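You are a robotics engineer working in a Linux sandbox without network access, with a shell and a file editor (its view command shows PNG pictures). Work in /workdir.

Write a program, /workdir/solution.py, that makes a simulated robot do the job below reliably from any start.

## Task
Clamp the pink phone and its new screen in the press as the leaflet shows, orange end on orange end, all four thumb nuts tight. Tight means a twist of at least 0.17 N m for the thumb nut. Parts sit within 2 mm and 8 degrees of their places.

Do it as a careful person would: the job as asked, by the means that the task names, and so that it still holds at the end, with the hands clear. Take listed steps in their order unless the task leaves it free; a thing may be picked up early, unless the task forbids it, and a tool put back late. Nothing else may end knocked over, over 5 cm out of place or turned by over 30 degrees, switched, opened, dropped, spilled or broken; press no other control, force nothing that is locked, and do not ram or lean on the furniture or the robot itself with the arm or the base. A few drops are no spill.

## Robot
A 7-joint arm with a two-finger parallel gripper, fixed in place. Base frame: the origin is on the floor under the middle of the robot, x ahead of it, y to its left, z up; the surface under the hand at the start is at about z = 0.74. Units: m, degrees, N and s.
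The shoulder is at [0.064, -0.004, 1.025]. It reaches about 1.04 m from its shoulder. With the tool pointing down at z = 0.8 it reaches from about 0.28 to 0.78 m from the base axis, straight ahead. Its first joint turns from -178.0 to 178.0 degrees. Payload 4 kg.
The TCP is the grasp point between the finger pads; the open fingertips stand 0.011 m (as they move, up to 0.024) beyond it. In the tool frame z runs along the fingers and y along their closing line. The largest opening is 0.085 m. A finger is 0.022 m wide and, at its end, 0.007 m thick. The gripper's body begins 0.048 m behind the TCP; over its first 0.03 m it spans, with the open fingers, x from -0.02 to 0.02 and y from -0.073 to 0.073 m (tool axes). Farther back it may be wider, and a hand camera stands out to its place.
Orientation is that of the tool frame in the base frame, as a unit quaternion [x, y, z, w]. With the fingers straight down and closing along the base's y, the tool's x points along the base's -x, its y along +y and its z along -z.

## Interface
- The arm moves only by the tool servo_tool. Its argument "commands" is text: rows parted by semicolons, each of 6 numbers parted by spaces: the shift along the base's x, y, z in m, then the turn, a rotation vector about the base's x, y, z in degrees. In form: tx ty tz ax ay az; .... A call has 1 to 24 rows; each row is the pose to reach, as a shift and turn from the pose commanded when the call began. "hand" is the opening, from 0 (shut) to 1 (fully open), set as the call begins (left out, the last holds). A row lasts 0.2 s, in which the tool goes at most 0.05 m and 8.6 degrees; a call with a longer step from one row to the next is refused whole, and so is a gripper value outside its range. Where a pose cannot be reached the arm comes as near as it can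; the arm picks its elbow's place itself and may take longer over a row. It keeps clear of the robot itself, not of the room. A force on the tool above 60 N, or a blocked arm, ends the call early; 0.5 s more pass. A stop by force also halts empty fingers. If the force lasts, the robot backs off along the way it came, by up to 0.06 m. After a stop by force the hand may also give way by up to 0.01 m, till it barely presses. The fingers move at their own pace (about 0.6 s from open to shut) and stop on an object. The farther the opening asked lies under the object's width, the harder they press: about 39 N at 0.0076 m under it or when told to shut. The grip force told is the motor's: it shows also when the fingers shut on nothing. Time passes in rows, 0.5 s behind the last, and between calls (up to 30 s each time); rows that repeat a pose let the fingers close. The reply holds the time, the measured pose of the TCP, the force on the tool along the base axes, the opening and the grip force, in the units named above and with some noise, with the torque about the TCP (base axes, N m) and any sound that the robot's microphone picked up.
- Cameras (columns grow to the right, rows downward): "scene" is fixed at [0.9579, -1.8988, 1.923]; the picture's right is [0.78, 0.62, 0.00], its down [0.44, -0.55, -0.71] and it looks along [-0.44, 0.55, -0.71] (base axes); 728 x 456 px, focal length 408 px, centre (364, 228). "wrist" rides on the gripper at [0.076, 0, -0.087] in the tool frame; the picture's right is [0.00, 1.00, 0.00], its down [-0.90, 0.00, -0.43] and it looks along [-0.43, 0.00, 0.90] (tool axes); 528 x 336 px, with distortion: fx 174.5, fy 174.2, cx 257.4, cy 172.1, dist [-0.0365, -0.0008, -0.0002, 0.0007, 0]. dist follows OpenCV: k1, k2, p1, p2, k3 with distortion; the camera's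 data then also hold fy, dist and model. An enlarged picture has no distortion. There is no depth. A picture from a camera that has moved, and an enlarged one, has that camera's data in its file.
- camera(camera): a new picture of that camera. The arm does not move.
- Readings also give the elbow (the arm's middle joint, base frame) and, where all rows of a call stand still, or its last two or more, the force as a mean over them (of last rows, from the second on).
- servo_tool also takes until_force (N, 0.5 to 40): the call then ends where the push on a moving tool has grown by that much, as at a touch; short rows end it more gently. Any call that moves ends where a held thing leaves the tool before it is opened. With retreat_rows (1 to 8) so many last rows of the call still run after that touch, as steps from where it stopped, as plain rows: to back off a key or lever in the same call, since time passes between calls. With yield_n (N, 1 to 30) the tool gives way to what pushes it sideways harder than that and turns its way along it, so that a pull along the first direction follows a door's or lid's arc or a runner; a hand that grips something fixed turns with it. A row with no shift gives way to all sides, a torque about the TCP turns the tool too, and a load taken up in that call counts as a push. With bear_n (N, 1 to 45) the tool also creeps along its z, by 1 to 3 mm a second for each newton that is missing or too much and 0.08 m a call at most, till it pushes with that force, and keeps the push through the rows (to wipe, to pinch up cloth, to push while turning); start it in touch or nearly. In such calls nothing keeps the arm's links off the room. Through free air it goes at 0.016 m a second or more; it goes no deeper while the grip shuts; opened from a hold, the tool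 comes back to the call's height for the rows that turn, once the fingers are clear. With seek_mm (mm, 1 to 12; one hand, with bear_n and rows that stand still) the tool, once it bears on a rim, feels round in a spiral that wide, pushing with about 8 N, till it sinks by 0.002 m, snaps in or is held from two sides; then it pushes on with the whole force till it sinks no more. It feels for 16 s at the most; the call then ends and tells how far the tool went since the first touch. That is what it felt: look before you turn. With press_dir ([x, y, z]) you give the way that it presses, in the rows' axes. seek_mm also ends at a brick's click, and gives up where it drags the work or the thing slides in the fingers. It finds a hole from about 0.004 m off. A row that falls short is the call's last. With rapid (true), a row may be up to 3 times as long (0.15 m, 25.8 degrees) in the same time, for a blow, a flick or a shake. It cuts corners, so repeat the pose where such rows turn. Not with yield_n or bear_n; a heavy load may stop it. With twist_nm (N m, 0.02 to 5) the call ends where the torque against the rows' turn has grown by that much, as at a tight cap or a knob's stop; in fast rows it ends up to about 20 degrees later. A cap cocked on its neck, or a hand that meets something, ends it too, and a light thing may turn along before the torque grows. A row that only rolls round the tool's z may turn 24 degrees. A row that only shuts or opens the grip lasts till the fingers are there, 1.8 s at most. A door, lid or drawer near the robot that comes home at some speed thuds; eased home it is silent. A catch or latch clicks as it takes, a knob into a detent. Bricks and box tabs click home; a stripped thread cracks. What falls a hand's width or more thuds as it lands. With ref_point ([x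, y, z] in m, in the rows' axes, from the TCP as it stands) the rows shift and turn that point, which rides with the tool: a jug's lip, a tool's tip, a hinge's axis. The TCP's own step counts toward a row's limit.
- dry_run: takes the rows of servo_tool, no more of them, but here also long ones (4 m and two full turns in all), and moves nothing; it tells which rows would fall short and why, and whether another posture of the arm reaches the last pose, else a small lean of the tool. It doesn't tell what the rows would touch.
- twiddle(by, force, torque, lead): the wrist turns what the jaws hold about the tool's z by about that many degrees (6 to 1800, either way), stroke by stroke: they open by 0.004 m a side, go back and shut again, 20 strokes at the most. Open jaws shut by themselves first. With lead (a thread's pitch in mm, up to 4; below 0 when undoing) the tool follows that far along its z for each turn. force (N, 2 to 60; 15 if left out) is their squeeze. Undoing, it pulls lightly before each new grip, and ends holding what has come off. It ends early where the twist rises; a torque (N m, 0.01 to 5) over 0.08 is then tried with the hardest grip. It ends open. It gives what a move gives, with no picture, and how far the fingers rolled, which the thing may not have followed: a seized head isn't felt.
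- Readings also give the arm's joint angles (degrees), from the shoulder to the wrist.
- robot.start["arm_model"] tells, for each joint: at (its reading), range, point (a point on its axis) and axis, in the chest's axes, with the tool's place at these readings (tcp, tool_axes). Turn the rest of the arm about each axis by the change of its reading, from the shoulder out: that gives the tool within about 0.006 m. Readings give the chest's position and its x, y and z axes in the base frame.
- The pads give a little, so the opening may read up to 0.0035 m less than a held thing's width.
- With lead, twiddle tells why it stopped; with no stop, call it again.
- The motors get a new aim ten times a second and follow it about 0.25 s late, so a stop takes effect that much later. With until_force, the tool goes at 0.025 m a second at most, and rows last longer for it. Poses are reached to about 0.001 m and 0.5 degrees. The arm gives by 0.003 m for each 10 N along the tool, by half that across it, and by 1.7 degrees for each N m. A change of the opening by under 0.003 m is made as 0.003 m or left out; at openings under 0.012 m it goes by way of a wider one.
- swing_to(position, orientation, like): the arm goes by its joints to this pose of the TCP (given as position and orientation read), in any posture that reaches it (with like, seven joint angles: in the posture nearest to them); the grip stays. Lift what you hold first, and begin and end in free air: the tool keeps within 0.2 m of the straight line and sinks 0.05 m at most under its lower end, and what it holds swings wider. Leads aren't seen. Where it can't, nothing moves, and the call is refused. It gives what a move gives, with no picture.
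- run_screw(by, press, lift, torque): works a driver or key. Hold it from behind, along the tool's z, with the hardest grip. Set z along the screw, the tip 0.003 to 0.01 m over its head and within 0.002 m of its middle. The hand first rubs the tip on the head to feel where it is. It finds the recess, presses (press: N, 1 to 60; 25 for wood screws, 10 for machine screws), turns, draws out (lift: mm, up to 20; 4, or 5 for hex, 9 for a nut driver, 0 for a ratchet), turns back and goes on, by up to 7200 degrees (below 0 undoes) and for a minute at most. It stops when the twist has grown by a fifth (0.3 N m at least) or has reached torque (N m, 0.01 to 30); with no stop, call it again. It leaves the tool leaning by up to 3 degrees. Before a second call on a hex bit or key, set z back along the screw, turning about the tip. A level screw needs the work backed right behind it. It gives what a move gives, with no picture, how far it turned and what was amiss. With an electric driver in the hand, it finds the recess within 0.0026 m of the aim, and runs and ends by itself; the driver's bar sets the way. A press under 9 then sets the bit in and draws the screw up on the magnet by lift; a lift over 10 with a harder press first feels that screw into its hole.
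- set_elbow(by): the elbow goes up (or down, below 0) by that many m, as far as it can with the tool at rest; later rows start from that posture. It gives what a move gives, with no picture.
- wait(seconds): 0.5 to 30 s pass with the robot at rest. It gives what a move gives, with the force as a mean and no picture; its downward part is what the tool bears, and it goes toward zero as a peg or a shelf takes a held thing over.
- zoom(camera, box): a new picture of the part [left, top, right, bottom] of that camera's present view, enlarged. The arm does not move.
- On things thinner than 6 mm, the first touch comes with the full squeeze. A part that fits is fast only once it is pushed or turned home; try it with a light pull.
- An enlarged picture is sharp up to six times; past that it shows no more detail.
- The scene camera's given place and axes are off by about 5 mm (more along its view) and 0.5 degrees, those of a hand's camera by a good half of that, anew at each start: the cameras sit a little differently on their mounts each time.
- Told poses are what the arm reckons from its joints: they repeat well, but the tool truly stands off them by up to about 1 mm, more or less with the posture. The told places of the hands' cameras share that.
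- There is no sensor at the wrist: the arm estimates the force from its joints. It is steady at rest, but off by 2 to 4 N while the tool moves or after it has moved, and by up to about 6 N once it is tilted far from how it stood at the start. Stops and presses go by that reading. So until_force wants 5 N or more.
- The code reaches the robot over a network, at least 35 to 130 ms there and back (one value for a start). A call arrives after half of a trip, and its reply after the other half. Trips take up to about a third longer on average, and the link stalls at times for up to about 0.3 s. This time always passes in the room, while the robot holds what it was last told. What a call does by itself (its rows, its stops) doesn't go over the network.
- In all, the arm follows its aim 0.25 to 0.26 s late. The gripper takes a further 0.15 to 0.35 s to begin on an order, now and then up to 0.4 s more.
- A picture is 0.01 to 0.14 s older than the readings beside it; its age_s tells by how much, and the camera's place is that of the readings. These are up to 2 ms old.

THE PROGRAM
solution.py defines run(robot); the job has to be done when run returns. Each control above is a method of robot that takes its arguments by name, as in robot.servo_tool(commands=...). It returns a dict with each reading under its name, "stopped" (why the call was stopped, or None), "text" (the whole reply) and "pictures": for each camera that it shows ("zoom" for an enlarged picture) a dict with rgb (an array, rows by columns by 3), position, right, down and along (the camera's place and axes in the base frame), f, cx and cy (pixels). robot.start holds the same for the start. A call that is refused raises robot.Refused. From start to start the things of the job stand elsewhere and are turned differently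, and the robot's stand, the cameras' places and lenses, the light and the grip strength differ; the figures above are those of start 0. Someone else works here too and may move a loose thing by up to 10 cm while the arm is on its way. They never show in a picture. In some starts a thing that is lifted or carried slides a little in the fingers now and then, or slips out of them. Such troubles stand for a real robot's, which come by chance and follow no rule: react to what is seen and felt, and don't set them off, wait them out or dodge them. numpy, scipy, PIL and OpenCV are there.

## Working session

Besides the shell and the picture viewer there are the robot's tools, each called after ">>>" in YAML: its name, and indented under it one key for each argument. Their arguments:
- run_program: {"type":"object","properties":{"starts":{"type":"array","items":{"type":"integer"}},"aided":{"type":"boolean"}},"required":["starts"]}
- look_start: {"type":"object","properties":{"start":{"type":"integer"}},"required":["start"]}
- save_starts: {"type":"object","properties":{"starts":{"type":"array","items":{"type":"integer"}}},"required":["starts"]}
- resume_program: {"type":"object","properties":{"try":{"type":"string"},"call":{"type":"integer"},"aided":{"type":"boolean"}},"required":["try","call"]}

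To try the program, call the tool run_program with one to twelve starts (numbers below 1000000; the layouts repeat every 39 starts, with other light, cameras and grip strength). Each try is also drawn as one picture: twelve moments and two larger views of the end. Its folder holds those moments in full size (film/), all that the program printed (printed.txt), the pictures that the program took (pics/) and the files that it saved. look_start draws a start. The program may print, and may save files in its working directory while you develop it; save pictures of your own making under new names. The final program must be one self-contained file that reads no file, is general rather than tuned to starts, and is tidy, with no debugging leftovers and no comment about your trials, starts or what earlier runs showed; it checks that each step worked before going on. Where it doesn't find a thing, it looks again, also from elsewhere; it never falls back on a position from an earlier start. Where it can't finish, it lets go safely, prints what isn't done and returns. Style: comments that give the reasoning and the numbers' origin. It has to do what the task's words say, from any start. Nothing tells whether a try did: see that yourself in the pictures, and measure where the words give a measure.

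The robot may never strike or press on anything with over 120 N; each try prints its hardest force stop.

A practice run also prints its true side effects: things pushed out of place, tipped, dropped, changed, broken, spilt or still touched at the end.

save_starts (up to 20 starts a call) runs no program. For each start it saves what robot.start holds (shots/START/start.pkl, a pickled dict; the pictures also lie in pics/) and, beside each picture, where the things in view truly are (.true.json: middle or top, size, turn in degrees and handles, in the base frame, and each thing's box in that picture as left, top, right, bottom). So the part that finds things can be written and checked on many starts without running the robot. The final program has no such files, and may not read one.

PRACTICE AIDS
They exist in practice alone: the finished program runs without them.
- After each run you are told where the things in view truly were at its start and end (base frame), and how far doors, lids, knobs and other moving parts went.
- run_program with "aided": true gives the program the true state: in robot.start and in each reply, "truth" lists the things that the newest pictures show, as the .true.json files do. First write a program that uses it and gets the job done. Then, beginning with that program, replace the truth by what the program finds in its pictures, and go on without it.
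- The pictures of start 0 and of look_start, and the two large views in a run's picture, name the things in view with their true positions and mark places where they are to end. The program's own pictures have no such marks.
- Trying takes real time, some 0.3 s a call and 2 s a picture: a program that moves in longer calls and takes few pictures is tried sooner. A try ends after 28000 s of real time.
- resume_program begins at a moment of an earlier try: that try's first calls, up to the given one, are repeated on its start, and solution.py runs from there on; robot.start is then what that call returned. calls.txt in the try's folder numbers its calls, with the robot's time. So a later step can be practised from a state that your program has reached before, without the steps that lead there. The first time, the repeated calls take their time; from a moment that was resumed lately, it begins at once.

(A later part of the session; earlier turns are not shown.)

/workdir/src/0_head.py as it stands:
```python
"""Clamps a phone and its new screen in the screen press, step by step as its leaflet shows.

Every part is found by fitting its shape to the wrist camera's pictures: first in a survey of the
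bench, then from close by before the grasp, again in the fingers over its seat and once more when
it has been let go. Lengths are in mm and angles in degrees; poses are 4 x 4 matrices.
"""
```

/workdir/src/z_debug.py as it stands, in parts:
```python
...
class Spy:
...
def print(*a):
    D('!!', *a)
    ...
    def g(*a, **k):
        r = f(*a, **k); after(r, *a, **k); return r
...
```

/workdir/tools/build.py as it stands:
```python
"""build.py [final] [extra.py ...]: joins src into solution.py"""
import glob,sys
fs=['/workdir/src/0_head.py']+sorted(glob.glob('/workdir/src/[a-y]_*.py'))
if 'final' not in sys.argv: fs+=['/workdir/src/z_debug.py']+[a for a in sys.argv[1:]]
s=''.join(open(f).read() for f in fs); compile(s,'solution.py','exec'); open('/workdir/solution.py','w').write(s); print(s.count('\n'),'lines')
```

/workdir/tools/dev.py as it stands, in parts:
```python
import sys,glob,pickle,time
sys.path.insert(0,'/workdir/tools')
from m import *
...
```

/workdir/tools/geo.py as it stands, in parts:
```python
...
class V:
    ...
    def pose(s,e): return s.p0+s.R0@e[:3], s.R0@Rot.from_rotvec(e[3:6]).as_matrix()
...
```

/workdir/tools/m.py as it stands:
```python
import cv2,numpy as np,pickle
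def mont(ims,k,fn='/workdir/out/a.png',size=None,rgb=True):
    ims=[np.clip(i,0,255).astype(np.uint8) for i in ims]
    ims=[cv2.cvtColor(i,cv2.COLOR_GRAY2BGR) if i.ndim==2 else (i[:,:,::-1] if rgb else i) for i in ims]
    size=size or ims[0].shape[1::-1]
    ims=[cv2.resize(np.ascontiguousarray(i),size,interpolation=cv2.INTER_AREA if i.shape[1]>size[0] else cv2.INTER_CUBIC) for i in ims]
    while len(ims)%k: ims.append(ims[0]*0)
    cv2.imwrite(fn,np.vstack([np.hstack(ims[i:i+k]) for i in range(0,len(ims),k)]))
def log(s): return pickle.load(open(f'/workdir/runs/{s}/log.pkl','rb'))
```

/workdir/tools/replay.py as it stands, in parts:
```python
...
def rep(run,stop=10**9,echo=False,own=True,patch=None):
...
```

>>> run_program:
  starts: [0,1,2,3,8,9,33,22]
  aided: true

```text
start 0: the program ran to its end; ended at 697 s after 476 calls; force stops 0; side effects: none; picture: runs/013_start0/film.png
truly, at the start (base frame, m): corner block middle [0.369, 0.246, 0.749], turned -1.0 degrees; corner block middle [0.471, 0.237, 0.754], turned 59.0 degrees; corner block middle [0.313, 0.425, 0.749], turned 78.0 degrees; open pink phone middle [0.183, 0.532, 0.755], turned -42.0 degrees; new glass screen middle [0.247, 0.603, 0.753], turned -42.0 degrees; pressure plate middle [0.311, 0.673, 0.757], turned -42.0 degrees; clamp bar middle [0.638, 0.326, 0.756], turned -45.0 degrees; clamp bar middle [0.677, 0.364, 0.756], turned -45.0 degrees; spring buffer middle [0.459, 0.607, 0.745], turned -111.0 degrees; spring buffer middle [0.492, 0.545, 0.745], turned -46.0 degrees; spring buffer middle [0.493, 0.136, 0.745], turned 149.0 degrees; spring buffer middle [0.529, 0.516, 0.745], turned -103.0 degrees; thumb nut middle [0.369, 0.367, 0.747], turned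 30.0 degrees; thumb nut middle [0.517, 0.288, 0.752], turned -63.0 degrees; thumb nut middle [0.413, 0.345, 0.747], turned -140.0 degrees; thumb nut middle [0.743, 0.395, 0.747], turned 108.0 degrees
truly, at the end (base frame, m): corner block middle [0.411, 0.532, 0.764], turned 45.0 degrees; corner block middle [0.458, 0.395, 0.764], turned -135.0 degrees; corner block middle [0.366, 0.487, 0.764], turned 135.0 degrees; corner block middle [0.503, 0.44, 0.764], turned -46.0 degrees; open pink phone middle [0.435, 0.464, 0.762], turned -45.0 degrees; new glass screen middle [0.435, 0.463, 0.767], turned -45.0 degrees; pressure plate middle [0.434, 0.464, 0.774], turned -45.0 degrees; clamp bar middle [0.41, 0.489, 0.783], turned 45.0 degrees; clamp bar middle [0.461, 0.438, 0.783], turned 45.0 degrees; spring buffer middle [0.428, 0.405, 0.792], turned -118.0 degrees; spring buffer middle [0.494, 0.472, 0.792], turned -47.0 degrees; spring buffer middle [0.443, 0.522, 0.792], turned 156.0 degrees; spring buffer middle [0.377, 0.456, 0.792], turned -104.0 degrees; thumb nut middle [0.517, 0.288, 0.752], turned -63.0 degrees; thumb nut middle [0.413, 0.345, 0.747], turned -140.0 degrees; thumb nut middle [0.743, 0.395, 0.747], turned 108.0 degrees
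cpu 56 mishaps 15 ['[475] !! Not done: buffer, thumb nut, thumb nut, thumb nut, ']

start 1: the program ran to its end; ended at 930 s after 373 calls; force stops 0; side effects: none; picture: runs/013_start1/film.png
truly, at the start (base frame, m): corner block middle [0.716, 0.216, 0.754], turned 93.0 degrees; corner block middle [0.641, 0.13, 0.752], turned -138.0 degrees; corner block middle [0.55, 0.06, 0.749], turned -108.0 degrees; corner block middle [0.524, 0.137, 0.754], turned 140.0 degrees; open pink phone middle [0.23, 0.492, 0.755], turned -48.0 degrees; new glass screen middle [0.301, 0.555, 0.753], turned -48.0 degrees; pressure plate middle [0.372, 0.618, 0.757], turned -48.0 degrees; clamp bar middle [0.656, 0.306, 0.756], turned -45.0 degrees; clamp bar middle [0.695, 0.345, 0.756], turned -45.0 degrees; spring buffer middle [0.346, 0.363, 0.745], turned 65.0 degrees; spring buffer middle [0.54, 0.534, 0.745], turned -167.0 degrees; spring buffer middle [0.591, 0.156, 0.75], turned 123.0 degrees; spring buffer middle [0.437, 0.288, 0.745], turned 169.0 degrees; thumb nut middle [0.41, 0.343, 0.747], turned 35.0 degrees; thumb nut middle [0.492, 0.204, 0.752], turned 55.0 degrees; thumb nut middle [0.622, 0.227, 0.752], turned -32.0 degrees
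truly, at the end (base frame, m): corner block middle [0.401, 0.451, 0.764], turned 135.0 degrees; corner block middle [0.494, 0.359, 0.764], turned -136.0 degrees; corner block middle [0.539, 0.405, 0.764], turned -45.0 degrees; open pink phone middle [0.47, 0.429, 0.762], turned -45.0 degrees; new glass screen middle [0.47, 0.428, 0.767], turned -44.0 degrees; pressure plate middle [0.47, 0.428, 0.774], turned -45.0 degrees; clamp bar middle [0.496, 0.403, 0.783], turned 46.0 degrees; clamp bar middle [0.445, 0.454, 0.783], turned 45.0 degrees; spring buffer middle [0.462, 0.369, 0.792], turned -164.0 degrees; spring buffer middle [0.528, 0.436, 0.792], turned 127.0 degrees; spring buffer middle [0.412, 0.42, 0.792], turned 171.0 degrees; thumb nut middle [0.41, 0.343, 0.747], turned 35.0 degrees; thumb nut middle [0.529, 0.436, 0.804], turned 168.0 degrees; thumb nut middle [0.411, 0.42, 0.804], turned 97.0 degrees; thumb nut middle [0.759, 0.427, 0.747], turned 106.0 degrees; clamp parts board middle [0.61, 0.26, 0.746], turned -45.0 degrees
cpu 50 mishaps 9 ['[372] !! Not done: thumb nut, thumb nut']

start 2: the program ran to its end; ended at 1199 s after 337 calls; force stops 0; side effects: none; picture: runs/013_start2/film.png
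truly, at the start (base frame, m): corner block middle [0.712, 0.204, 0.753], turned 83.0 degrees; corner block middle [0.445, 0.256, 0.752], turned 48.0 degrees; corner block middle [0.391, 0.277, 0.749], turned -117.0 degrees; corner block middle [0.532, 0.043, 0.752], turned 57.0 degrees; open pink phone middle [0.195, 0.475, 0.755], turned -43.0 degrees; new glass screen middle [0.26, 0.545, 0.753], turned -43.0 degrees; pressure plate middle [0.325, 0.614, 0.757], turned -43.0 degrees; clamp bar middle [0.621, 0.27, 0.756], turned -45.0 degrees; clamp bar middle [0.66, 0.309, 0.756], turned -45.0 degrees; spring buffer middle [0.371, 0.329, 0.745], turned -73.0 degrees; thumb nut middle [0.658, 0.163, 0.752], turned -120.0 degrees; thumb nut middle [0.43, 0.204, 0.752], turned -156.0 degrees; thumb nut middle [0.407, 0.134, 0.747], turned -92.0 degrees; screen press base middle [0.435, 0.393, 0.772], turned -45.0 degrees; screen parts board middle [0.26, 0.545, 0.746], turned -43.0 degrees
truly, at the end (base frame, m): corner block middle [0.459, 0.325, 0.764], turned -137.0 degrees; corner block middle [0.366, 0.416, 0.764], turned 132.0 degrees; corner block middle [0.504, 0.37, 0.764], turned -45.0 degrees; open pink phone middle [0.435, 0.393, 0.762], turned -45.0 degrees; new glass screen middle [0.435, 0.393, 0.767], turned -44.0 degrees; pressure plate middle [0.435, 0.393, 0.774], turned -44.0 degrees; clamp bar middle [0.46, 0.368, 0.783], turned -135.0 degrees; clamp bar middle [0.409, 0.419, 0.783], turned 45.0 degrees; spring buffer middle [0.427, 0.335, 0.792], turned 176.0 degrees; thumb nut middle [0.442, 0.452, 0.804], turned 0.0 degrees; thumb nut middle [0.427, 0.334, 0.804], turned -42.0 degrees; thumb nut middle [0.493, 0.401, 0.804], turned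 93.0 degrees; thumb nut middle [0.376, 0.385, 0.804], turned 29.0 degrees; screen press base middle [0.435, 0.393, 0.772], turned -45.0 degrees; clamp parts board middle [0.575, 0.224, 0.746], turned -45.0 degrees; press leaflet middle [0.628, 0.561, 0.873], turned -43.0 degrees
cpu 41 mishaps 0 []

start 3: the program ran to its end; ended at 1268 s after 402 calls; force stops 0; side effects: none; picture: runs/013_start3/film.png
truly, at the start (base frame, m): corner block middle [0.404, 0.244, 0.753], turned 147.0 degrees; corner block middle [0.379, 0.32, 0.749], turned 32.0 degrees; corner block middle [0.307, 0.419, 0.749], turned 153.0 degrees; corner block middle [0.329, 0.343, 0.749], turned -1.0 degrees; open pink phone middle [0.215, 0.538, 0.755], turned -41.0 degrees; new glass screen middle [0.278, 0.609, 0.753], turned -41.0 degrees; pressure plate middle [0.341, 0.681, 0.757], turned -41.0 degrees; clamp bar middle [0.621, 0.341, 0.756], turned -45.0 degrees; clamp bar middle [0.66, 0.38, 0.756], turned -45.0 degrees; spring buffer middle [0.264, 0.389, 0.745], turned 118.0 degrees; thumb nut middle [0.481, 0.579, 0.747], turned 75.0 degrees; thumb nut middle [0.607, 0.181, 0.752], turned 120.0 degrees; thumb nut middle [0.596, 0.263, 0.752], turned -89.0 degrees; screen parts board middle [0.278, 0.609, 0.746], turned -41.0 degrees; board cleaner bottle middle [-0.186, 0.539, 1.034], turned 45.0 degrees; screen press base middle [0.435, 0.463, 0.772], turned -45.0 degrees
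truly, at the end (base frame, m): corner block middle [0.412, 0.532, 0.764], turned 45.0 degrees; corner block middle [0.503, 0.44, 0.764], turned -47.0 degrees; corner block middle [0.458, 0.395, 0.764], turned -135.0 degrees; open pink phone middle [0.435, 0.464, 0.762], turned -45.0 degrees; new glass screen middle [0.435, 0.464, 0.767], turned -45.0 degrees; pressure plate middle [0.435, 0.464, 0.774], turned -45.0 degrees; clamp bar middle [0.461, 0.438, 0.783], turned -135.0 degrees; clamp bar middle [0.41, 0.489, 0.783], turned 45.0 degrees; spring buffer middle [0.427, 0.405, 0.792], turned 142.0 degrees; thumb nut middle [0.376, 0.456, 0.804], turned -173.0 degrees; thumb nut middle [0.427, 0.405, 0.804], turned 130.0 degrees; thumb nut middle [0.494, 0.471, 0.804], turned 36.0 degrees; screen press base middle [0.435, 0.463, 0.772], turned -45.0 degrees; clamp parts board middle [0.575, 0.295, 0.746], turned -45.0 degrees; screen parts board middle [0.278, 0.61, 0.746], turned -41.0 degrees; press leaflet middle [0.611, 0.657, 0.873], turned -46.0 degrees
cpu 49 mishaps 4 []

start 8: the program ran to its end; ended at 138 s after 84 calls; force stops 0; side effects: none; picture: runs/013_start8/film.png
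truly, at the start (base frame, m): corner block middle [0.605, 0.339, 0.753], turned 46.0 degrees; corner block middle [0.784, 0.486, 0.749], turned -70.0 degrees; corner block middle [0.422, 0.207, 0.749], turned 128.0 degrees; corner block middle [0.479, 0.287, 0.749], turned -103.0 degrees; open pink phone middle [0.253, 0.465, 0.755], turned -49.0 degrees; new glass screen middle [0.325, 0.527, 0.753], turned -49.0 degrees; pressure plate middle [0.397, 0.589, 0.757], turned -49.0 degrees; clamp bar middle [0.691, 0.27, 0.756], turned -45.0 degrees; clamp bar middle [0.73, 0.309, 0.756], turned -45.0 degrees; spring buffer middle [0.357, 0.389, 0.745], turned -126.0 degrees; spring buffer middle [0.501, 0.187, 0.75], turned 107.0 degrees; thumb nut middle [0.659, 0.395, 0.75], turned -127.0 degrees; thumb nut middle [0.594, 0.031, 0.747], turned -9.0 degrees; thumb nut middle [0.539, 0.07, 0.747], turned -10.0 degrees; small battery middle [0.707, 0.021, 0.756], turned -45.0 degrees
truly, at the end (base frame, m): corner block middle [0.605, 0.339, 0.753], turned 46.0 degrees; corner block middle [0.784, 0.486, 0.749], turned -70.0 degrees; open pink phone middle [0.253, 0.465, 0.755], turned -49.0 degrees; new glass screen middle [0.325, 0.527, 0.753], turned -49.0 degrees; pressure plate middle [0.397, 0.589, 0.757], turned -49.0 degrees; clamp bar middle [0.691, 0.27, 0.756], turned -45.0 degrees; clamp bar middle [0.73, 0.309, 0.756], turned -45.0 degrees; spring buffer middle [0.771, 0.234, 0.75], turned 2.0 degrees; clamp parts board middle [0.645, 0.224, 0.746], turned -45.0 degrees; screen press base middle [0.505, 0.393, 0.772], turned -45.0 degrees; press leaflet middle [0.601, 0.646, 0.873], turned -45.0 degrees; upper shell middle [0.877, 0.117, 0.755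], turned -45.0 degrees; control board middle [0.808, 0.048, 0.755], turned -45.0 degrees; shell parts board middle [0.812, 0.051, 0.746], turned -45.0 degrees; screen parts board middle [0.325, 0.527, 0.746], turned -49.0 degrees
cpu 28 mishaps 9 ['[83] !! Not done: corner block, corner block, corner block, ']

start 9: the program ran to its end; ended at 1277 s after 395 calls; force stops 0; side effects: none; picture: runs/013_start9/film.png
truly, at the start (base frame, m): corner block middle [0.295, 0.337, 0.749], turned 122.0 degrees; corner block middle [0.69, 0.249, 0.752], turned 106.0 degrees; corner block middle [0.398, 0.347, 0.749], turned 77.0 degrees; corner block middle [0.576, 0.247, 0.754], turned 179.0 degrees; open pink phone middle [0.197, 0.53, 0.755], turned -49.0 degrees; new glass screen middle [0.269, 0.592, 0.753], turned -49.0 degrees; pressure plate middle [0.341, 0.655, 0.757], turned -49.0 degrees; clamp bar middle [0.621, 0.341, 0.756], turned -45.0 degrees; clamp bar middle [0.66, 0.38, 0.756], turned -45.0 degrees; spring buffer middle [0.477, 0.244, 0.75], turned 122.0 degrees; spring buffer middle [0.298, 0.438, 0.745], turned 120.0 degrees; thumb nut middle [0.527, 0.289, 0.752], turned 96.0 degrees; thumb nut middle [0.529, 0.086, 0.747], turned 176.0 degrees; thumb nut middle [0.582, 0.46, 0.75], turned 61.0 degrees; thumb nut middle [0.407, 0.286, 0.749], turned -101.0 degrees; screen press base middle [0.435, 0.463, 0.772], turned -45.0 degrees
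truly, at the end (base frame, m): corner block middle [0.503, 0.44, 0.764], turned -45.0 degrees; corner block middle [0.411, 0.532, 0.764], turned 46.0 degrees; corner block middle [0.366, 0.487, 0.764], turned 136.0 degrees; corner block middle [0.458, 0.395, 0.764], turned -135.0 degrees; new glass screen middle [0.435, 0.463, 0.767], turned -45.0 degrees; pressure plate middle [0.434, 0.464, 0.774], turned -45.0 degrees; clamp bar middle [0.459, 0.438, 0.783], turned 46.0 degrees; clamp bar middle [0.409, 0.489, 0.783], turned 45.0 degrees; spring buffer middle [0.427, 0.404, 0.792], turned 177.0 degrees; thumb nut middle [0.376, 0.456, 0.804], turned -151.0 degrees; thumb nut middle [0.493, 0.471, 0.804], turned -64.0 degrees; thumb nut middle [0.427, 0.405, 0.804], turned -172.0 degrees; thumb nut middle [0.442, 0.522, 0.804], turned 18.0 degrees; screen press base middle [0.434, 0.463, 0.772], turned -45.0 degrees; clamp parts board middle [0.575, 0.295, 0.746], turned -45.0 degrees; screen parts board middle [0.269, 0.592, 0.746], turned -49.0 degrees
cpu 50 mishaps 4 []

start 33: the program ran to its end; ended at 1 s after 4 calls; force stops 0; side effects: none; picture: runs/013_start33/film.png
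truly, at the start (base frame, m): corner block middle [0.3, 0.401, 0.754], turned 50.0 degrees; corner block middle [0.055, 0.485, 0.749], turned 86.0 degrees; corner block middle [0.088, 0.533, 0.749], turned -62.0 degrees; corner block middle [0.371, 0.441, 0.754], turned 65.0 degrees; open pink phone middle [-0.026, 0.677, 0.755], turned -54.0 degrees; new glass screen middle [0.051, 0.733, 0.753], turned -54.0 degrees; pressure plate middle [0.128, 0.789, 0.757], turned -54.0 degrees; clamp bar middle [0.409, 0.482, 0.756], turned -45.0 degrees; clamp bar middle [0.447, 0.521, 0.756], turned -45.0 degrees; thumb nut middle [0.156, 0.52, 0.747], turned -153.0 degrees; thumb nut middle [0.391, 0.597, 0.752], turned -122.0 degrees; thumb nut middle [0.139, 0.458, 0.747], turned -137.0 degrees; board cleaner bottle middle [-0.398, 0.681, 1.034], turned 45.0 degrees; screen parts board middle [0.051, 0.733, 0.746], turned -54.0 degrees; screen press base middle [0.222, 0.605, 0.772], turned -45.0 degrees
truly, at the end (base frame, m): corner block middle [0.3, 0.401, 0.754], turned 50.0 degrees; corner block middle [0.055, 0.485, 0.749], turned 86.0 degrees; corner block middle [0.088, 0.533, 0.749], turned -62.0 degrees; corner block middle [0.371, 0.441, 0.754], turned 65.0 degrees; open pink phone middle [-0.026, 0.677, 0.755], turned -54.0 degrees; new glass screen middle [0.051, 0.733, 0.753], turned -54.0 degrees; pressure plate middle [0.128, 0.789, 0.757], turned -54.0 degrees; clamp bar middle [0.409, 0.482, 0.756], turned -45.0 degrees; clamp bar middle [0.447, 0.521, 0.756], turned -45.0 degrees; spring buffer middle [0.218, 0.341, 0.745], turned -51.0 degrees; thumb nut middle [0.156, 0.52, 0.747], turned -153.0 degrees; thumb nut middle [0.391, 0.597,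 0.752], turned -122.0 degrees; thumb nut middle [0.139, 0.458, 0.747], turned -137.0 degrees; board cleaner bottle middle [-0.398, 0.681, 1.034], turned 45.0 degrees; screen parts board middle [0.051, 0.733, 0.746], turned -54.0 degrees; screen press base middle [0.222, 0.605, 0.772], turned -45.0 degrees
cpu 0 mishaps 5 ['[3] !! Not done: corner block, corner block, corner block, c', '[4] !! Traceback (most recent call last):\n  File "solution.p']

start 22: the program ran to its end; ended at 548 s after 341 calls; force stops 0; side effects: none; picture: runs/013_start22/film.png
truly, at the start (base frame, m): corner block middle [0.558, 0.154, 0.754], turned 79.0 degrees; corner block middle [0.601, 0.316, 0.754], turned 147.0 degrees; corner block middle [0.497, 0.117, 0.754], turned -14.0 degrees; open pink phone middle [0.226, 0.432, 0.755], turned -54.0 degrees; new glass screen middle [0.302, 0.488, 0.753], turned -54.0 degrees; pressure plate middle [0.379, 0.544, 0.757], turned -54.0 degrees; clamp bar middle [0.656, 0.235, 0.756], turned -45.0 degrees; clamp bar middle [0.695, 0.274, 0.756], turned -45.0 degrees; spring buffer middle [0.507, 0.457, 0.745], turned -175.0 degrees; spring buffer middle [0.379, 0.287, 0.745], turned 145.0 degrees; spring buffer middle [0.539, 0.421, 0.745], turned -77.0 degrees; spring buffer middle [0.583, 0.37, 0.745], turned -146.0 degrees; thumb nut middle [0.405, 0.14, 0.747], turned -68.0 degrees; thumb nut middle [0.601, 0.05, 0.752], turned 31.0 degrees; thumb nut middle [0.551, 0.011, 0.747], turned 3.0 degrees; thumb nut middle [0.59, 0.222, 0.752], turned 172.0 degrees
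truly, at the end (base frame, m): corner block middle [0.494, 0.289, 0.764], turned -137.0 degrees; corner block middle [0.402, 0.381, 0.764], turned 135.0 degrees; corner block middle [0.539, 0.334, 0.764], turned -45.0 degrees; corner block middle [0.447, 0.426, 0.764], turned 45.0 degrees; open pink phone middle [0.471, 0.357, 0.762], turned -45.0 degrees; new glass screen middle [0.47, 0.357, 0.767], turned -45.0 degrees; pressure plate middle [0.47, 0.358, 0.774], turned -45.0 degrees; clamp bar middle [0.656, 0.235, 0.756], turned -45.0 degrees; clamp bar middle [0.445, 0.382, 0.783], turned -135.0 degrees; spring buffer middle [0.507, 0.457, 0.745], turned -175.0 degrees; spring buffer middle [0.379, 0.287, 0.745], turned 145.0 degrees; spring buffer middle [0.539, 0.421, 0.745], turned -77.0 degrees; spring buffer middle [0.583, 0.37, 0.745], turned -146.0 degrees; thumb nut middle [0.601, 0.05, 0.752], turned 31.0 degrees; thumb nut middle [0.551, 0.011, 0.747], turned 3.0 degrees; thumb nut middle [0.59, 0.222, 0.752], turned 172.0 degrees
cpu 56 mishaps 13 ['[340] !! Not done: clamp bar, clamp bar, buffer, buffer, buf']
```

```bash
cd /workdir
for s in 0 1 3 8 9 33 22; do echo "== $s"; grep -B1 -E '!!|stopped|REFUSED|SOUND' runs/013_start$s/dev.txt | grep -v '^--' | grep -v stock | head -11 | cut -c1-190; done
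```

```text
== 0
[241]  SITS buffer False 0.96 [0.9  0.64 1.75] err [-0.5  0.2 -0.3] tilt 0/0
[241] !! Trying again: the buffer is not on its seat.
[259]  SITS buffer False 0.96 [0.56 0.15 2.44] err [ 0.5  0.2 -0.3] tilt 0/0
[259] !! Trying again: the buffer is not on its seat.
[276]  SITS buffer False 0.96 [ 0.64 -0.22  2.43] err [ 0.5  1.2 -0.3] tilt 0/0
[276] !! Trying again: the buffer is not on its seat.
[292]  SITS buffer False 0.96 [0.78 0.61 1.69] err [-0.5  0.2 -0.3] tilt 0/0
[292] !! Trying again: the buffer is not on its seat.
[308]  SITS buffer False 0.97 [0.74 0.54 1.7 ] err [-0.5  0.2 -0.3] tilt 0/0
[308] !! Trying again: the buffer is not on its seat.
[325]  SITS buffer False 0.97 [ 0.3  -0.11  2.04] err [ 0.5  1.2 -0.3] tilt 0/0
== 1
[269]   twiddle 900.00 6 [529.4 435.7 826.3] [-0.3, 2.5, -1.4]
[270]   stopped twiddle the twist at the wrist rose to the torque asked for
[287]   twiddle 800.00 5 [412.1 420.1 828.2] [-0.6, 2.0, -1.4]
[288]   stopped twiddle the twist at the wrist rose to the torque asked for
[295]  locate thumb nut 2 0.89 raw z 0.20 tilt 0.41 err [216.7 -17.1 -56.6] tilt 0/0
[300] !! Trying again: the fingers missed the thumb nut.
[305]  locate thumb nut 2 0.87 raw z -0.25 tilt 0.32 err [218.5 -16.1 -56.6] tilt 0/0
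[310] !! Trying again: the fingers missed the thumb nut.
[315]  locate thumb nut 2 0.88 raw z 0.40 tilt 0.23 err [220.4 -15.6 -56.6] tilt 0/0
[320] !! Trying again: the fingers missed the thumb nut.
[325]  locate thumb nut 2 0.88 raw z 0.40 tilt 0.54 err [222.1 -14.2 -56.6] tilt 0/0
== 3
[257]  SITS buffer False 0.97 [1.18 0.13 1.46] err [1.1 0.  0.2] tilt 0/0
[257] !! Trying again: the buffer is not on its seat.
[275]  SITS buffer False 0.98 [ 0.55 -0.18  1.83] err [2.1 0.  0.2] tilt 0/0
[275] !! Trying again: the buffer is not on its seat.
[292]  SITS buffer False 0.97 [ 0.73 -0.1   1.78] err [1.1 0.  0.2] tilt 0/0
[292] !! Trying again: the buffer is not on its seat.
[309]  SITS buffer False 0.96 [1.23 0.24 1.48] err [1.1 0.  0.2] tilt 0/0
[309] !! Trying again: the buffer is not on its seat.
[341]   twiddle 790.00 5 [494.  470.2 825.6] [-0.2, -1.0, -0.2]
[342]   stopped twiddle the twist at the wrist rose to the torque asked for
[361]   twiddle 780.00 5 [376.6 455.3 827.9] [0.5, -0.6, -0.1]
== 8
[62]  locate corner block 1 0.82 raw z 1.94 tilt 0.40 err [ 1.4 -0.3  1. ] tilt 0/0
[62] !! Trying again: no way to take the corner block.
[65]  locate corner block 1 0.83 raw z 2.08 tilt 0.32 err [ 1.6 -0.2  1. ] tilt 0/0
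[65] !! Trying again: no way to take the corner block.
[68]  locate corner block 1 0.83 raw z 2.30 tilt 0.45 err [ 1.5 -0.3  1. ] tilt 0/0
[68] !! Trying again: no way to take the corner block.
[71]  locate corner block 1 0.83 raw z 1.97 tilt 0.51 err [ 1.5 -0.3  1. ] tilt 0/0
[71] !! Trying again: no way to take the corner block.
[74]  locate corner block 1 0.82 raw z 1.92 tilt 0.41 err [ 1.3 -0.1  1. ] tilt 0/0
[74] !! Trying again: no way to take the corner block.
[77]  locate corner block 1 0.82 raw z 2.00 tilt 0.40 err [ 1.3 -0.1  1. ] tilt 0/0
== 9
[224]  SITS buffer False 0.98 [1.01 0.81 1.61] err [-1.  -0.6 -0.3] tilt 0/0
[224] !! Trying again: the buffer is not on its seat.
[241]  SITS buffer False 0.97 [-0.16  0.2   2.29] err [-0.3 -0.2 -0.3] tilt 0/0
[241] !! Trying again: the buffer is not on its seat.
[273]  SITS buffer False 0.98 [-0.06  0.15  1.93] err [-0.1 -0.2 -0.3] tilt 0/0
[273] !! Trying again: the buffer is not on its seat.
[322]   twiddle 900.00 6 [493.8 471.  825. ] [0.6, 1.8, 0.6]
[323]   stopped twiddle the twist at the wrist rose to the torque asked for
[341]   twiddle 900.00 6 [376.6 455.2 825.6] [0.4, -1.1, 1.7]
[342]   stopped twiddle the twist at the wrist rose to the torque asked for
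[360]   twiddle 900.00 6 [442.1 522.5 824.5] [-0.3, 0.5, 2.6]
== 33
[1] REFUSED swing_to it found no way there; nothing moved
[1] !! Trying again: it found no way there; nothing moved.
[2] REFUSED swing_to it found no way there; nothing moved
[2] !! Trying again: it found no way there; nothing moved.
[3] REFUSED swing_to it found no way there; nothing moved
[3] !! Trying again: it found no way there; nothing moved.
[3] !! Not done: corner block, corner block, corner block, corner block, phone, screen, pressure plate, clamp bar, clamp bar, buffer, buffer, buffer, buffer, thumb nut, thumb nut, thumb nut,
[4]   stopped servo_tool stopped in row 2: the arm was blocked (arm near the robot's body); the commanded pose is now the measured one
[4] !! Traceback (most recent call last):
  File "solution.py", line 836, in move
    raise Mishap(stopped)
== 22
[100]  locate corner block 2 0.73 raw z 0.47 tilt 0.85 err [ 1.  -1.   0.8] tilt 0/0
[105] !! Trying again: the fingers missed the corner block.
[108] !! Trying again: the corner block is not where it was.
[161]  SITS screen False 0.83 [ 0.05  0.39 -1.95] err [ 1.6 -1.3  0.6] tilt 0/0
[161] !! Trying again: the screen is not on its seat.
[177]  SITS screen False 0.84 [ 0.12  0.17 -1.8 ] err [ 1.6 -1.3  0.6] tilt 0/0
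[177] !! Trying again: the screen is not on its seat.
[222]  press [ 0.16 -0.03  0.08] -0.00 0.74
[225]   stopped servo_tool stopped in row 2: it sank and bears again, or is held from two sides; the commanded pose is now the measured one
[228]  SITS clamp bar False 0.78 [-0.76  0.03 -2.93] err [ 2.1 -0.9  0. ] tilt 0/0
[228] !! Trying again: the clamp bar is not on its seat.
```

```bash
cd /workdir && sed -n '/^\[9[0-9]\]/,/^\[112\]/p' runs/013_start22/dev.txt | cut -c1-170; echo; sed -n '/^\[21[0-9]\]/,$p' runs/013_start22/dev.txt | grep -v stock| head -24 | cut -c1-170; grep -n 'stopped\|!!' runs/013_start2/dev.txt | head -3; python3 - <<'E'
import sys,glob; sys.path.insert(0,'tools')
from m import *
import numpy as np
ims=[]
for r,calls in (('013_start1',(293,295,303,305)),('013_start22',(98,100,107,228))):
    L=log(r)
    for c in calls:
        while L[c][0]!='zoom': c+=1
        ims.append(L[c][2]['pictures']['zoom']['rgb'])
mont(ims,4,size=(440,280))
L=log('013_start1')
for c in range(294,301): print(c,L[c][0],{k:(v if k!='commands' else v.count(';')+1) for k,v in L[c][1].items()},L[c][2].get('position'),L[c][2].get('grip_width'),L[c][2].get('gripper_force'),L[c][2].get('contact_force'),(L[c][2].get('stopped') or '')[:40])
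L=log('013_start33'); print(L[0][2]['position'],L[0][2]['joint angles'],L[1][1])
E
```

```text
[90]  set_in True [ 0.21 -0.19  0.38] [-0.04  0.04  0.14] F [0.1, -2.1, 4.5]
[93]  SITS corner block True 0.85 [0.25 0.36 0.84] err [ 1.1 -0.6 -0.2] tilt 0/0
[96]  locate corner block 1 0.79 raw z 2.46 tilt 3.82 err [ 0.9 -0.7  0.8] tilt 0/0
[100]  locate corner block 2 0.73 raw z 0.47 tilt 0.85 err [ 1.  -1.   0.8] tilt 0/0
[105] !! Trying again: the fingers missed the corner block.
[108] !! Trying again: the corner block is not where it was.
[111] stock [(block,74,229,1)] mats 307 leaf [[-224, 158, 198, 162], [477, 159, 647, 163]]
[114]  locate corner block 1 0.81 raw z 0.00 tilt 2.74 err [ 1.8 -0.4  3.8] tilt 3/0
[116]  locate corner block 2 0.76 raw z 1.07 tilt 0.35 err [ 1.4 -0.9  0.8] tilt 0/0
[119]  took corner block lean 0 pitch 0 [ 0.78  0.   18.26] 22.90 17.50 [ 27  56  17  70 -16  56 -11]
[121]  hand kept [-1.82  1.02 -0.31] [ 0.3 -0.4 -0.1] 0.80 37 | slid [-1.55  1.03 -0.68] [ 0.3 -0.4 -0.2] 0.82 43 err [-1.6  0.9 -0.5] tilt 1/0
[122]  press [ 0.15  0.14 -0.06] 0.01 0.76
[124]  set_in True [ 0.07  0.38 -0.13] [-0.09  0.06  0.07] F [-0.8, -1.2, 5.0]
[127]  SITS corner block True 0.92 [-0.31  0.51  0.5 ] err [ 2.  -0.7 -0.2] tilt 0/0
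[130]  locate phone 1 0.89 raw z 0.81 tilt 0.05 err [ 1.5 -0.8  0.8] tilt 0/0
[132]  locate phone 2 0.90 raw z 0.60 tilt 0.16 err [ 1.5 -0.9  0.8] tilt 0/0
[135]  took phone lean 0 pitch 0 [ 0.2   0.   15.06] 58.00 17.80 [ 59  43 -15 103  17  36  43]
[137]  hand kept [0.45 0.61 0.21] [-0.  -0.4 -0. ] 0.89 178 | slid [0.4  0.59 0.4 ] [-0.  -0.5 -0.1] 0.89 179 err [-1.4  0.9 -0.3] tilt 1/1
[138]  press [ 0.16  0.03 -0.03] 0.08 0.71
[140]  set_in True [0.66 0.46 0.33] [ 0.33 -0.03 -0.1 ] F [-0.7, -2.0, 3.6]
[143]  SITS phone True 0.87 [ 0.92  0.5  -0.3 ] err [ 0.6 -1.3 -0.2] tilt 0/0
[146]  locate screen 1 0.94 raw z -1.71 tilt 0.95 err [ 2.6 -0.7  0.6] tilt 0/0
[148]  locate screen 2 0.84 raw z -1.37 tilt 0.84 err [ 2.6 -0.8  0.6] tilt 0/0
[151]  took screen lean 0 pitch 0 [ 0.38  0.   15.16] 58.00 17.40 [ 54  51 -16  84  17  47  50]
[153]  hand kept [-0.26  0.57  0.14] [-0.  -0.2  0.3] 0.76 59 | slid [-0.  0.  4.] [ 0.  4. -0.] 0.00 -inf err [-2.   0.6  0.2] tilt 0/1
[154]  press [-0.09  0.12  0.02] 0.10 0.69
[157]  set_in True [-0.16 -0.02  1.34] [ 0.07 -0.28  0.02] F [-0.4, -2.6, 6.1]
[161]  SITS screen False 0.83 [ 0.05  0.39 -1.95] err [ 1.6 -1.3  0.6] tilt 0/0
[161] !! Trying again: the screen is not on its seat.
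[164]  locate screen 1 0.84 raw z 0.00 tilt 1.60 err [ 0.5 -0.4 -3.6] tilt 2/0
[166]  locate screen 2 0.77 raw z 0.00 tilt 2.32 err [ 1.3 -0.5 -0.7] tilt 2/0
[169]  took screen lean 2 pitch 0 [-0.78  0.   15.22] 58.00 17.90 [ 30  52 -20  81  20  53  80]
[171]  hand kept [-0.14  0.93  0.2 ] [-0.1  0.8  0.9] 0.77 57 | slid [-0.  0.  5.] [-0.  2.  0.] 0.00 -inf err [-2.   0.2  1.5] tilt 1/2
[172]  press [-0.17  0.21 -0.11] 0.09 0.70
[174]  set_in True [0.01 0.21 0.16] [-0.09  0.03  0.26] F [1.7, -1.5, 3.5]
[177]  SITS screen False 0.84 [ 0.12  0.17 -1.8 ] err [ 1.6 -1.3  0.6] tilt 0/0
[177] !! Trying again: the screen is not on its seat.
[180]  locate screen 1 0.94 raw z 0.00 tilt 0.44 err [ 1.3 -0.5 -0.7] tilt 0/0
[182]  locate screen 2 0.82 raw z 0.00 tilt 1.52 err [ 1.  -0.3 -0.5] tilt 2/0
[185]  took screen lean 1 pitch 0 [ 0.38  0.   15.26] 58.00 18.00 [ 31  51 -19  83  20  51  80]
[187]  hand kept [ 0.31  0.75 -0.1 ] [-0.1 -0.2  0.6] 0.80 65 | slid [-1.13  0.64  0.05] [-0.   0.7  0.7] 0.84 76 err [-1.4  0.6  0.6] tilt 0/1
[188]  press [ 0.17  0.12 -0.06] 0.07 0.70
[190]  set_in True [-0.33  0.39  0.16] [-0.05 -0.34 -0.11] F [-0.1, -1.1, 2.4]
[193]  SITS screen True 0.86 [ 0.5  -0.36 -1.54] err [ 1.6 -0.3  0.6] tilt 0/0
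[196]  locate pressure plate 1 0.98 raw z 0.95 tilt 0.33 err [ 1.7 -0.5  0.3] tilt 0/0
[198]  locate pressure plate 2 0.90 raw z 0.76 tilt 0.45 err [ 1.8 -0.9  0.3] tilt 0/0
[201]  took pressure plate lean 1 pitch 0 [-0.53  0.   14.56] 58.00 18.50 [ 51  60 -18  61  17  60  57]
[203]  hand kept [0.57 0.7  0.16] [ 0.  -0.5  0.2] 0.79 63 | slid [0.42 0.86 0.94] [ 0.  -1.1  0.3] 0.87 82 err [-1.8  0.7 -0.5] tilt 1/1
[204]  press [-0.17  0.34 -0.06] 0.09 0.74
[207]  set_in True [-0.13  0.36  1.7 ] [ 0.09 -0.13 -0.31] F [-0.6, -1.8, 5.5]
[211]  SITS pressure plate True 0.94 [0.58 0.37 0.31] err [ 1.6 -1.3 -0.1] tilt 0/0
[214]  locate clamp bar 1 0.90 raw z -0.33 tilt 0.21 err [ 1.3 -0.4  0.3] tilt 0/0
[216]  locate clamp bar 2 0.81 raw z -0.13 tilt 0.06 err [ 1.3 -0.4  0.3] tilt 0/0
[219]  took clamp bar lean 0 pitch 0 [-0.28  0.   20.96] 17.90 18.10 [ 18  70 -18  38  18  74 105]
[221]  hand kept [-0.16  0.77  0.28] [ 0.1  1.4 -0.2] 0.64 51 | slid [-0.21  0.73  3.3 ] [ 0.  -1.5 -0.2] 0.77 95 err [-0.6  1.3 -0.3] tilt 2/1
[222]  press [ 0.16 -0.03  0.08] -0.00 0.74
[225]   stopped servo_tool stopped in row 2: it sank and bears again, or is held from two sides; the commanded pose is now the measured one
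[225]  set_in True [-2.62 -1.15 -0.24] [-0.08 -0.6   0.22] F [0.3, -1.0, 1.6]
[228]  SITS clamp bar False 0.78 [-0.76  0.03 -2.93] err [ 2.1 -0.9  0. ] tilt 0/0
[228] !! Trying again: the clamp bar is not on its seat.
[231]  locate clamp bar 1 0.82 raw z 0.00 tilt 1.20 err [ 1.2 -1.1 -0.9] tilt 1/0
[233]  locate clamp bar 2 0.74 raw z 0.00 tilt 1.00 err [ 1.3 -1.1 -0.7] tilt 1/0
[236]  took clamp bar lean 1 pitch 0 [ 0.32  0.   24.85] 17.90 17.50 [44 45  0 86  0 48  0]
[238]  hand kept [-0.58  0.97  0.05] [ 0.1 -1.3  0.3] 0.76 92 | slid [-1.85  0.98  2.08] [ 0.1 -2.4  0.3] 0.79 101 err [0.4 1.6 0.9] tilt 1/1
[239]  press [0.26 0.08 0.09] 0.03 0.76
[241]  set_in True [ 0.16  0.31 -0.63] [-0.05  0.17  0.22] F [0.8, -0.3, 2.3]
[244]  SITS clamp bar False 0.90 [-0.35 -0.24 -2.59] err [ 1.1 -0.9  0. ] tilt 0/0
[244] !! Trying again: the clamp bar is not on its seat.
[247]  locate clamp bar 1 0.80 raw z 0.00 tilt 1.89 err [ 1.3 -0.3 -0.5] tilt 2/0
[249]  locate clamp bar 2 0.74 raw z 0.00 tilt 2.08 err [ 0.8 -0.5  0.5] tilt 2/0
[252]  took clamp bar lean 2 pitch 0 [ 0.38  0.   25.02] 17.90 17.20 [46 44  1 87  0 47  0]
[254]  hand kept [-0.43  0.73  0.11] [ 0.1 -0.3 -0.2] 0.64 59 | slid [-1.08  0.74  3.62] [ 0.1 -3.5 -0.1] 0.80 112 err [-0.7  1.6 -1.1] tilt 0/2
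[255]  press [ 0.12 -0.06 -0.06] 0.02 0.78
[258]  set_in True [-0.47 -0.28  1.09] [ 0.1  -0.11 -0.31] F [-0.7, -3.0, 5.8]
[262]  SITS clamp bar False 0.89 [-0.5  -0.43 -2.51] err [ 1.1 -0.9  0. ] tilt 0/0
[262] !! Trying again: the clamp bar is not on its seat.
[265]  locate clamp bar 1 0.83 raw z 0.00 tilt 2.52 err [ 1.  -0.7 -0. ] tilt 3/0
[267]  locate clamp bar 2 0.74 raw z 0.00 tilt 1.97 err [ 0.9 -0.5  0.2] tilt 2/0
[270]  took clamp bar lean 2 pitch 0 [ 0.3   0.   25.19] 17.90 17.60 [44 45 -1 86  0 47  1]
[272]  hand kept [-0.72  0.86  0.12] [ 0.1 -0.7 -0.1] 0.71 79 | slid [-1.2   0.85  2.87] [ 0.  -3.2 -0.1] 0.80 110 err [-0.6  1.8 -0.1] tilt 1/2
[273]  press [ 0.34 -0.08  0.08] 0.03 0.75
[276]   stopped servo_tool stopped in row 2: it sank and bears again, or is held from two sides; the commanded pose is now the measured one
[276]  set_in True [-1.76 -0.35 -0.73] [-0.31 -0.65 -0.03] F [1.1, -0.2, 2.4]
[279]  SITS clamp bar False 0.88 [-1.21 -0.68 -2.24] err [ 2.1 -0.9  0. ] tilt 0/0
[279] !! Trying again: the clamp bar is not on its seat.
[282]  locate clamp bar 1 0.79 raw z 0.00 tilt 0.20 err [ 1.9 -0.5 -0.4] tilt 0/0
[284]  locate clamp bar 2 0.74 raw z 0.00 tilt 1.53 err [ 1.7 -0.7 -0.1] tilt 2/0
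[287]  took clamp bar lean 2 pitch 0 [ 0.57  0.   24.89] 17.90 17.20 [43 45 -2 85  0 49  1]
[289]  hand kept [-0.4   0.5   0.09] [ 0.1 -0.8 -0.2] 0.69 72 | slid [-1.69  0.64  2.74] [ 0.  -2.6 -0.1] 0.78 101 err [0.3 0.6 0.2] tilt 1/1
[290]  press [-0.02 -0.17  0.11] 0.02 0.78
[292]  set_in True [-0.16  0.76  0.08] [ 0.1  -0.01  0.18] F [0.0, -1.6, 3.3]
[295]  SITS clamp bar False 0.88 [-0.6   0.12 -2.78] err [ 1.1 -0.9  0. ] tilt 0/0
[295] !! Trying again: the clamp bar is not on its seat.
[298]  locate clamp bar 1 0.81 raw z 0.00 tilt 1.83 err [ 1.4 -0.3 -0.8] tilt 2/0
[300]  locate clamp bar 2 0.77 raw z 0.00 tilt 2.82 err [ 0.9 -0.3 -0.1] tilt 3/0
[303]  took clamp bar lean 3 pitch 0 [-0.59  0.   25.88] 17.90 17.60 [44 44 -1 87  1 46 -1]
[305]  hand kept [-0.76  0.88  0.08] [ 0.1 -2.2 -0.3] 0.75 90 | slid [-1.03  0.88  2.  ] [ 0.1 -4.2 -0.2] 0.82 113 err [-1.1  1.7  0.1] tilt 2/2
[306]  press [ 0.32 -0.16  0.26] 0.03 0.75
[309]   stopped servo_tool stopped in row 2: it sank and bears again, or is held from two sides; the commanded pose is now the measured one
[309]  set_in True [-0.26 -0.49 -1.09] [-0.14  0.15 -0.33] F [1.0, -0.8, 1.7]
[312]  SITS clamp bar False 0.88 [ 0.02 -0.83 -2.65] err [ 1.1 -0.9  0. ] tilt 0/0
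[312] !! Trying again: the clamp bar is not on its seat.
[315]  locate clamp bar 1 0.80 raw z 0.00 tilt 2.33 err [ 1.5 -0.9 -0.1] tilt 2/0
[317]  locate clamp bar 2 0.79 raw z 0.00 tilt 2.84 err [ 1.4 -1.   0.7] tilt 3/0
[320]   stopped servo_tool stopped in row 1: the held thing left the tool; the commanded pose is now the measured one
[322] !! Trying again: the fingers missed the clamp bar.
[325]  locate clamp bar 1 0.77 raw z 0.00 tilt 2.70 err [ 0.9 -1.  -1.9] tilt 3/0
[327]  locate clamp bar 2 0.77 raw z 0.00 tilt 3.32 err [ 0.4 -1.1 -0.6] tilt 3/0
[330]  took clamp bar lean 3 pitch 0 [ 0.03  0.   24.31] 17.90 17.30 [44 44 -2 88  3 44 -3]
[332]  hand kept [-0.53  0.97  0.01] [ 0.1 -2.7 -0. ] 0.75 90 | slid [-0.8   0.97  2.04] [ 0.1 -5.  -0.1] 0.83 116 err [-0.4  1.5  0.3] tilt 3/3
[333]  press [ 0.39 -0.16  0.15] 0.04 0.76
[336]  set_in True [-0.79 -1.18 -4.01] [-0.   -0.44  0.41] F [4.9, 2.5, 6.8]
[340]  SITS clamp bar False 0.87 [-0.78 -1.1  -2.18] err [1.1 0.1 0. ] tilt 0/0
[340] !! Trying again: the clamp bar is not on its seat.
[340] !! Not done: clamp bar, clamp bar, buffer, buffer, buffer, buffer, thumb nut, thumb nut, thumb nut, thumb nut

[211]  SITS pressure plate True 0.94 [0.58 0.37 0.31] err [ 1.6 -1.3 -0.1] tilt 0/0
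[214]  locate clamp bar 1 0.90 raw z -0.33 tilt 0.21 err [ 1.3 -0.4  0.3] tilt 0/0
[216]  locate clamp bar 2 0.81 raw z -0.13 tilt 0.06 err [ 1.3 -0.4  0.3] tilt 0/0
[219]  took clamp bar lean 0 pitch 0 [-0.28  0.   20.96] 17.90 18.10 [ 18  70 -18  38  18  74 105]
[221]  hand kept [-0.16  0.77  0.28] [ 0.1  1.4 -0.2] 0.64 51 | slid [-0.21  0.73  3.3 ] [ 0.  -1.5 -0.2] 0.77 95 err [-0.6  1.3 -0.3] tilt 2/1
[222]  press [ 0.16 -0.03  0.08] -0.00 0.74
[225]   stopped servo_tool stopped in row 2: it sank and bears again, or is held from two sides; the commanded pose is now the measured one
[225]  set_in True [-2.62 -1.15 -0.24] [-0.08 -0.6   0.22] F [0.3, -1.0, 1.6]
[228]  SITS clamp bar False 0.78 [-0.76  0.03 -2.93] err [ 2.1 -0.9  0. ] tilt 0/0
[228] !! Trying again: the clamp bar is not on its seat.
[231]  locate clamp bar 1 0.82 raw z 0.00 tilt 1.20 err [ 1.2 -1.1 -0.9] tilt 1/0
[233]  locate clamp bar 2 0.74 raw z 0.00 tilt 1.00 err [ 1.3 -1.1 -0.7] tilt 1/0
[236]  took clamp bar lean 1 pitch 0 [ 0.32  0.   24.85] 17.90 17.50 [44 45  0 86  0 48  0]
[238]  hand kept [-0.58  0.97  0.05] [ 0.1 -1.3  0.3] 0.76 92 | slid [-1.85  0.98  2.08] [ 0.1 -2.4  0.3] 0.79 101 err [0.4 1.6 0.9] tilt 1/1
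[239]  press [0.26 0.08 0.09] 0.03 0.76
[241]  set_in True [ 0.16  0.31 -0.63] [-0.05  0.17  0.22] F [0.8, -0.3, 2.3]
[244]  SITS clamp bar False 0.90 [-0.35 -0.24 -2.59] err [ 1.1 -0.9  0. ] tilt 0/0
[244] !! Trying again: the clamp bar is not on its seat.
[247]  locate clamp bar 1 0.80 raw z 0.00 tilt 1.89 err [ 1.3 -0.3 -0.5] tilt 2/0
[249]  locate clamp bar 2 0.74 raw z 0.00 tilt 2.08 err [ 0.8 -0.5  0.5] tilt 2/0
[252]  took clamp bar lean 2 pitch 0 [ 0.38  0.   25.02] 17.90 17.20 [46 44  1 87  0 47  0]
[254]  hand kept [-0.43  0.73  0.11] [ 0.1 -0.3 -0.2] 0.64 59 | slid [-1.08  0.74  3.62] [ 0.1 -3.5 -0.1] 0.80 112 err [-0.7  1.6 -1.1] tilt 0/2
[255]  press [ 0.12 -0.06 -0.06] 0.02 0.78
[258]  set_in True [-0.47 -0.28  1.09] [ 0.1  -0.11 -0.31] F [-0.7, -3.0, 5.8]
8:[56]   stopped servo_tool stopped in row 2: it sank and bears again, or is held from two sides; the commanded pose is now the measured one
23:[92]   stopped servo_tool stopped in row 2: it sank and bears again, or is held from two sides; the commanded pose is now the measured one
59:[180]   stopped servo_tool stopped in row 2: it sank and bears again, or is held from two sides; the commanded pose is now the measured one
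294 servo_tool {'commands': 15} [0.7232, 0.405, 0.8226] 0.0325 0.1 [0.4, 1.4, -2.8] 
295 zoom {'camera': 'wrist', 'box': [211, 139, 306, 199]} None None None None 
296 servo_tool {'commands': 4} [0.7209, 0.4066, 0.8237] 0.0325 0.0 [0.3, 1.1, -3.0] 
297 servo_tool {'commands': 12, 'until_force': 8} [0.7381, 0.4143, 0.7709] 0.0325 0.1 [0.5, 1.5, -0.7] 
298 servo_tool {'commands': 1, 'hand': np.float64(0.23529411764705882)} [0.7383, 0.4148, 0.7725] 0.0203 0.6 [0.5, 1.4, 0.9] 
299 servo_tool {'commands': 1, 'hand': np.float64(0.38823529411764707)} [0.7373, 0.4148, 0.7704] 0.0335 0.0 [0.5, 1.6, -1.4] 
300 servo_tool {'commands': 3} [0.7218, 0.4058, 0.8239] 0.0335 0.0 [-0.5, 1.9, -0.6] 
[-0.07, 0.4546, 1.0231] [94.0, 24.9, -18.3, 80.3, 7.8, 76.0, 67.4] {'position': [-0.05547672686641134, 0.4038132310266966, 1.08], 'like': [105.95871198446977, 20.0, 0.0, 80.0, 0.0, 80.0, 2.842170943040401e-14], 'orientation': [0.602102737173163, 0.7984186207050691, 0.0, 0.0]}
```

View /workdir/out/a.png

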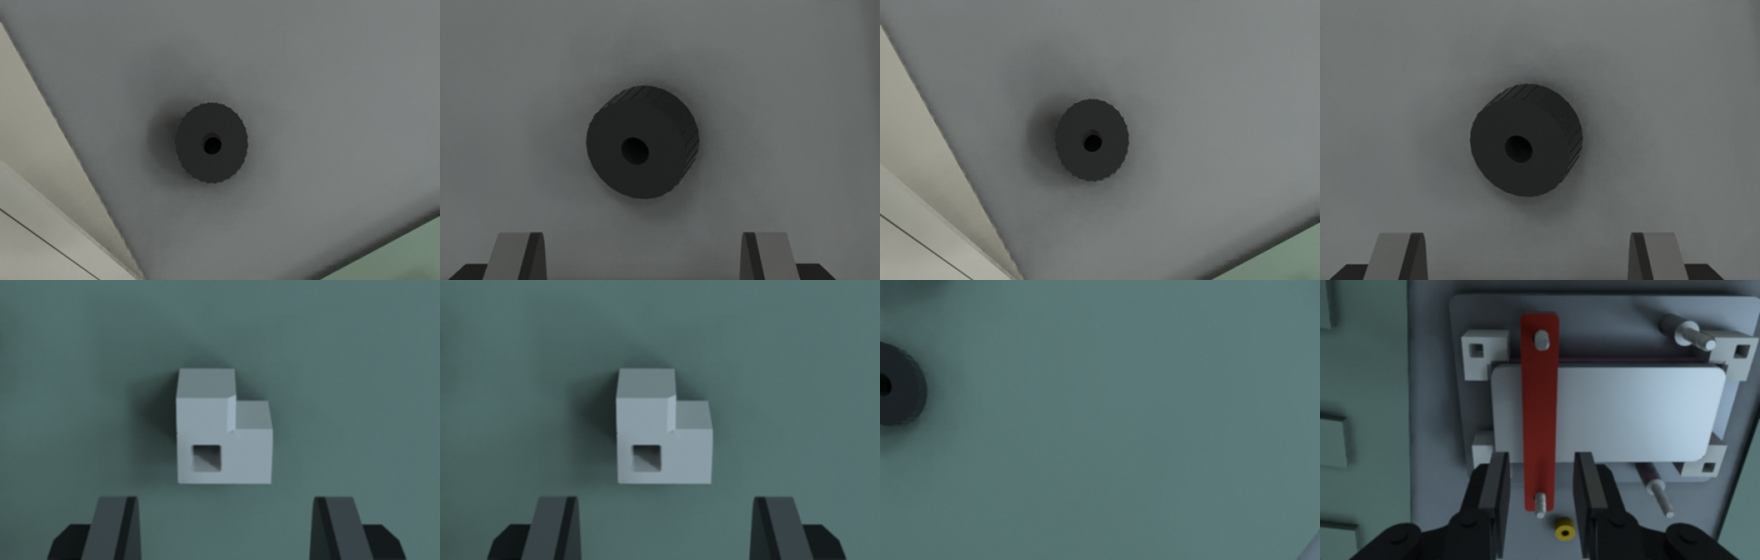

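```bash
cd /workdir && cat > tools/harvest.py <<'E'
import sys,pickle; sys.path.insert(0,'/workdir/tools')
from replay import *
def harvest(run):
    out=[]
    def patch(g):
        J=g['Job']; lk=g['Arm'].look
        def look(a,p,h):
            v=lk(a,p,h); i=g['FAKE'].i; o=g['FAKE'].L[i][2]
            v.raw=dict(pic=o['pictures']['zoom'],tool=a.pose.copy(),w=a.opening,i=i,truth=o.get('truth')); g['LASTV']=v; return v
        g['Arm'].look=look
        def rec(j,what,kind,pose,views,**k):
            out.append(dict(run=run,what=what,kind=kind.name,pose=pose.copy(),views=[v.raw for v in views],lens=(j.arm.lens.error,j.arm.lens.white),press=j.bench.press,seated=[(s.kind.name,s.pose) for s in j.bench.seated],**k))
        s0=J.sits
        def sits(j,s):
            r=s0(j,s); rec(j,'sits',s.kind,j.bench.press@s.pose,[g['LASTV']]); return r
        J.sits=sits; c0=J.check_grasp
        def cg(j):
            e=j.arm.pose@g['inverse'](j.grasp); k=j.held
            try: c0(j)
            finally: rec(j,'hand',k,e,[g['LASTV']])
        J.check_grasp=cg; l0=J.locate
        def loc(j,p,v):
            l0(j,p,v)
            if len(v)==2: rec(j,'two',p.kind,p.pose,v,tumbled=p.tumbled)
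        J.locate=loc
    rep(run,patch=patch); pickle.dump(out,open(f'/workdir/out/h_{run}.pkl','wb')); print(run,len(out))
for r in sys.argv[1:]: harvest(r)
E
export OMP_NUM_THREADS=1 OPENBLAS_NUM_THREADS=1; (python3 tools/harvest.py 013_start0 013_start1 013_start2 & python3 tools/harvest.py 013_start3 013_start9 013_start22; wait)
```

```text
013_start0 79
013_start1 54
013_start2 51
013_start3 64
013_start9 63
013_start22 50
```

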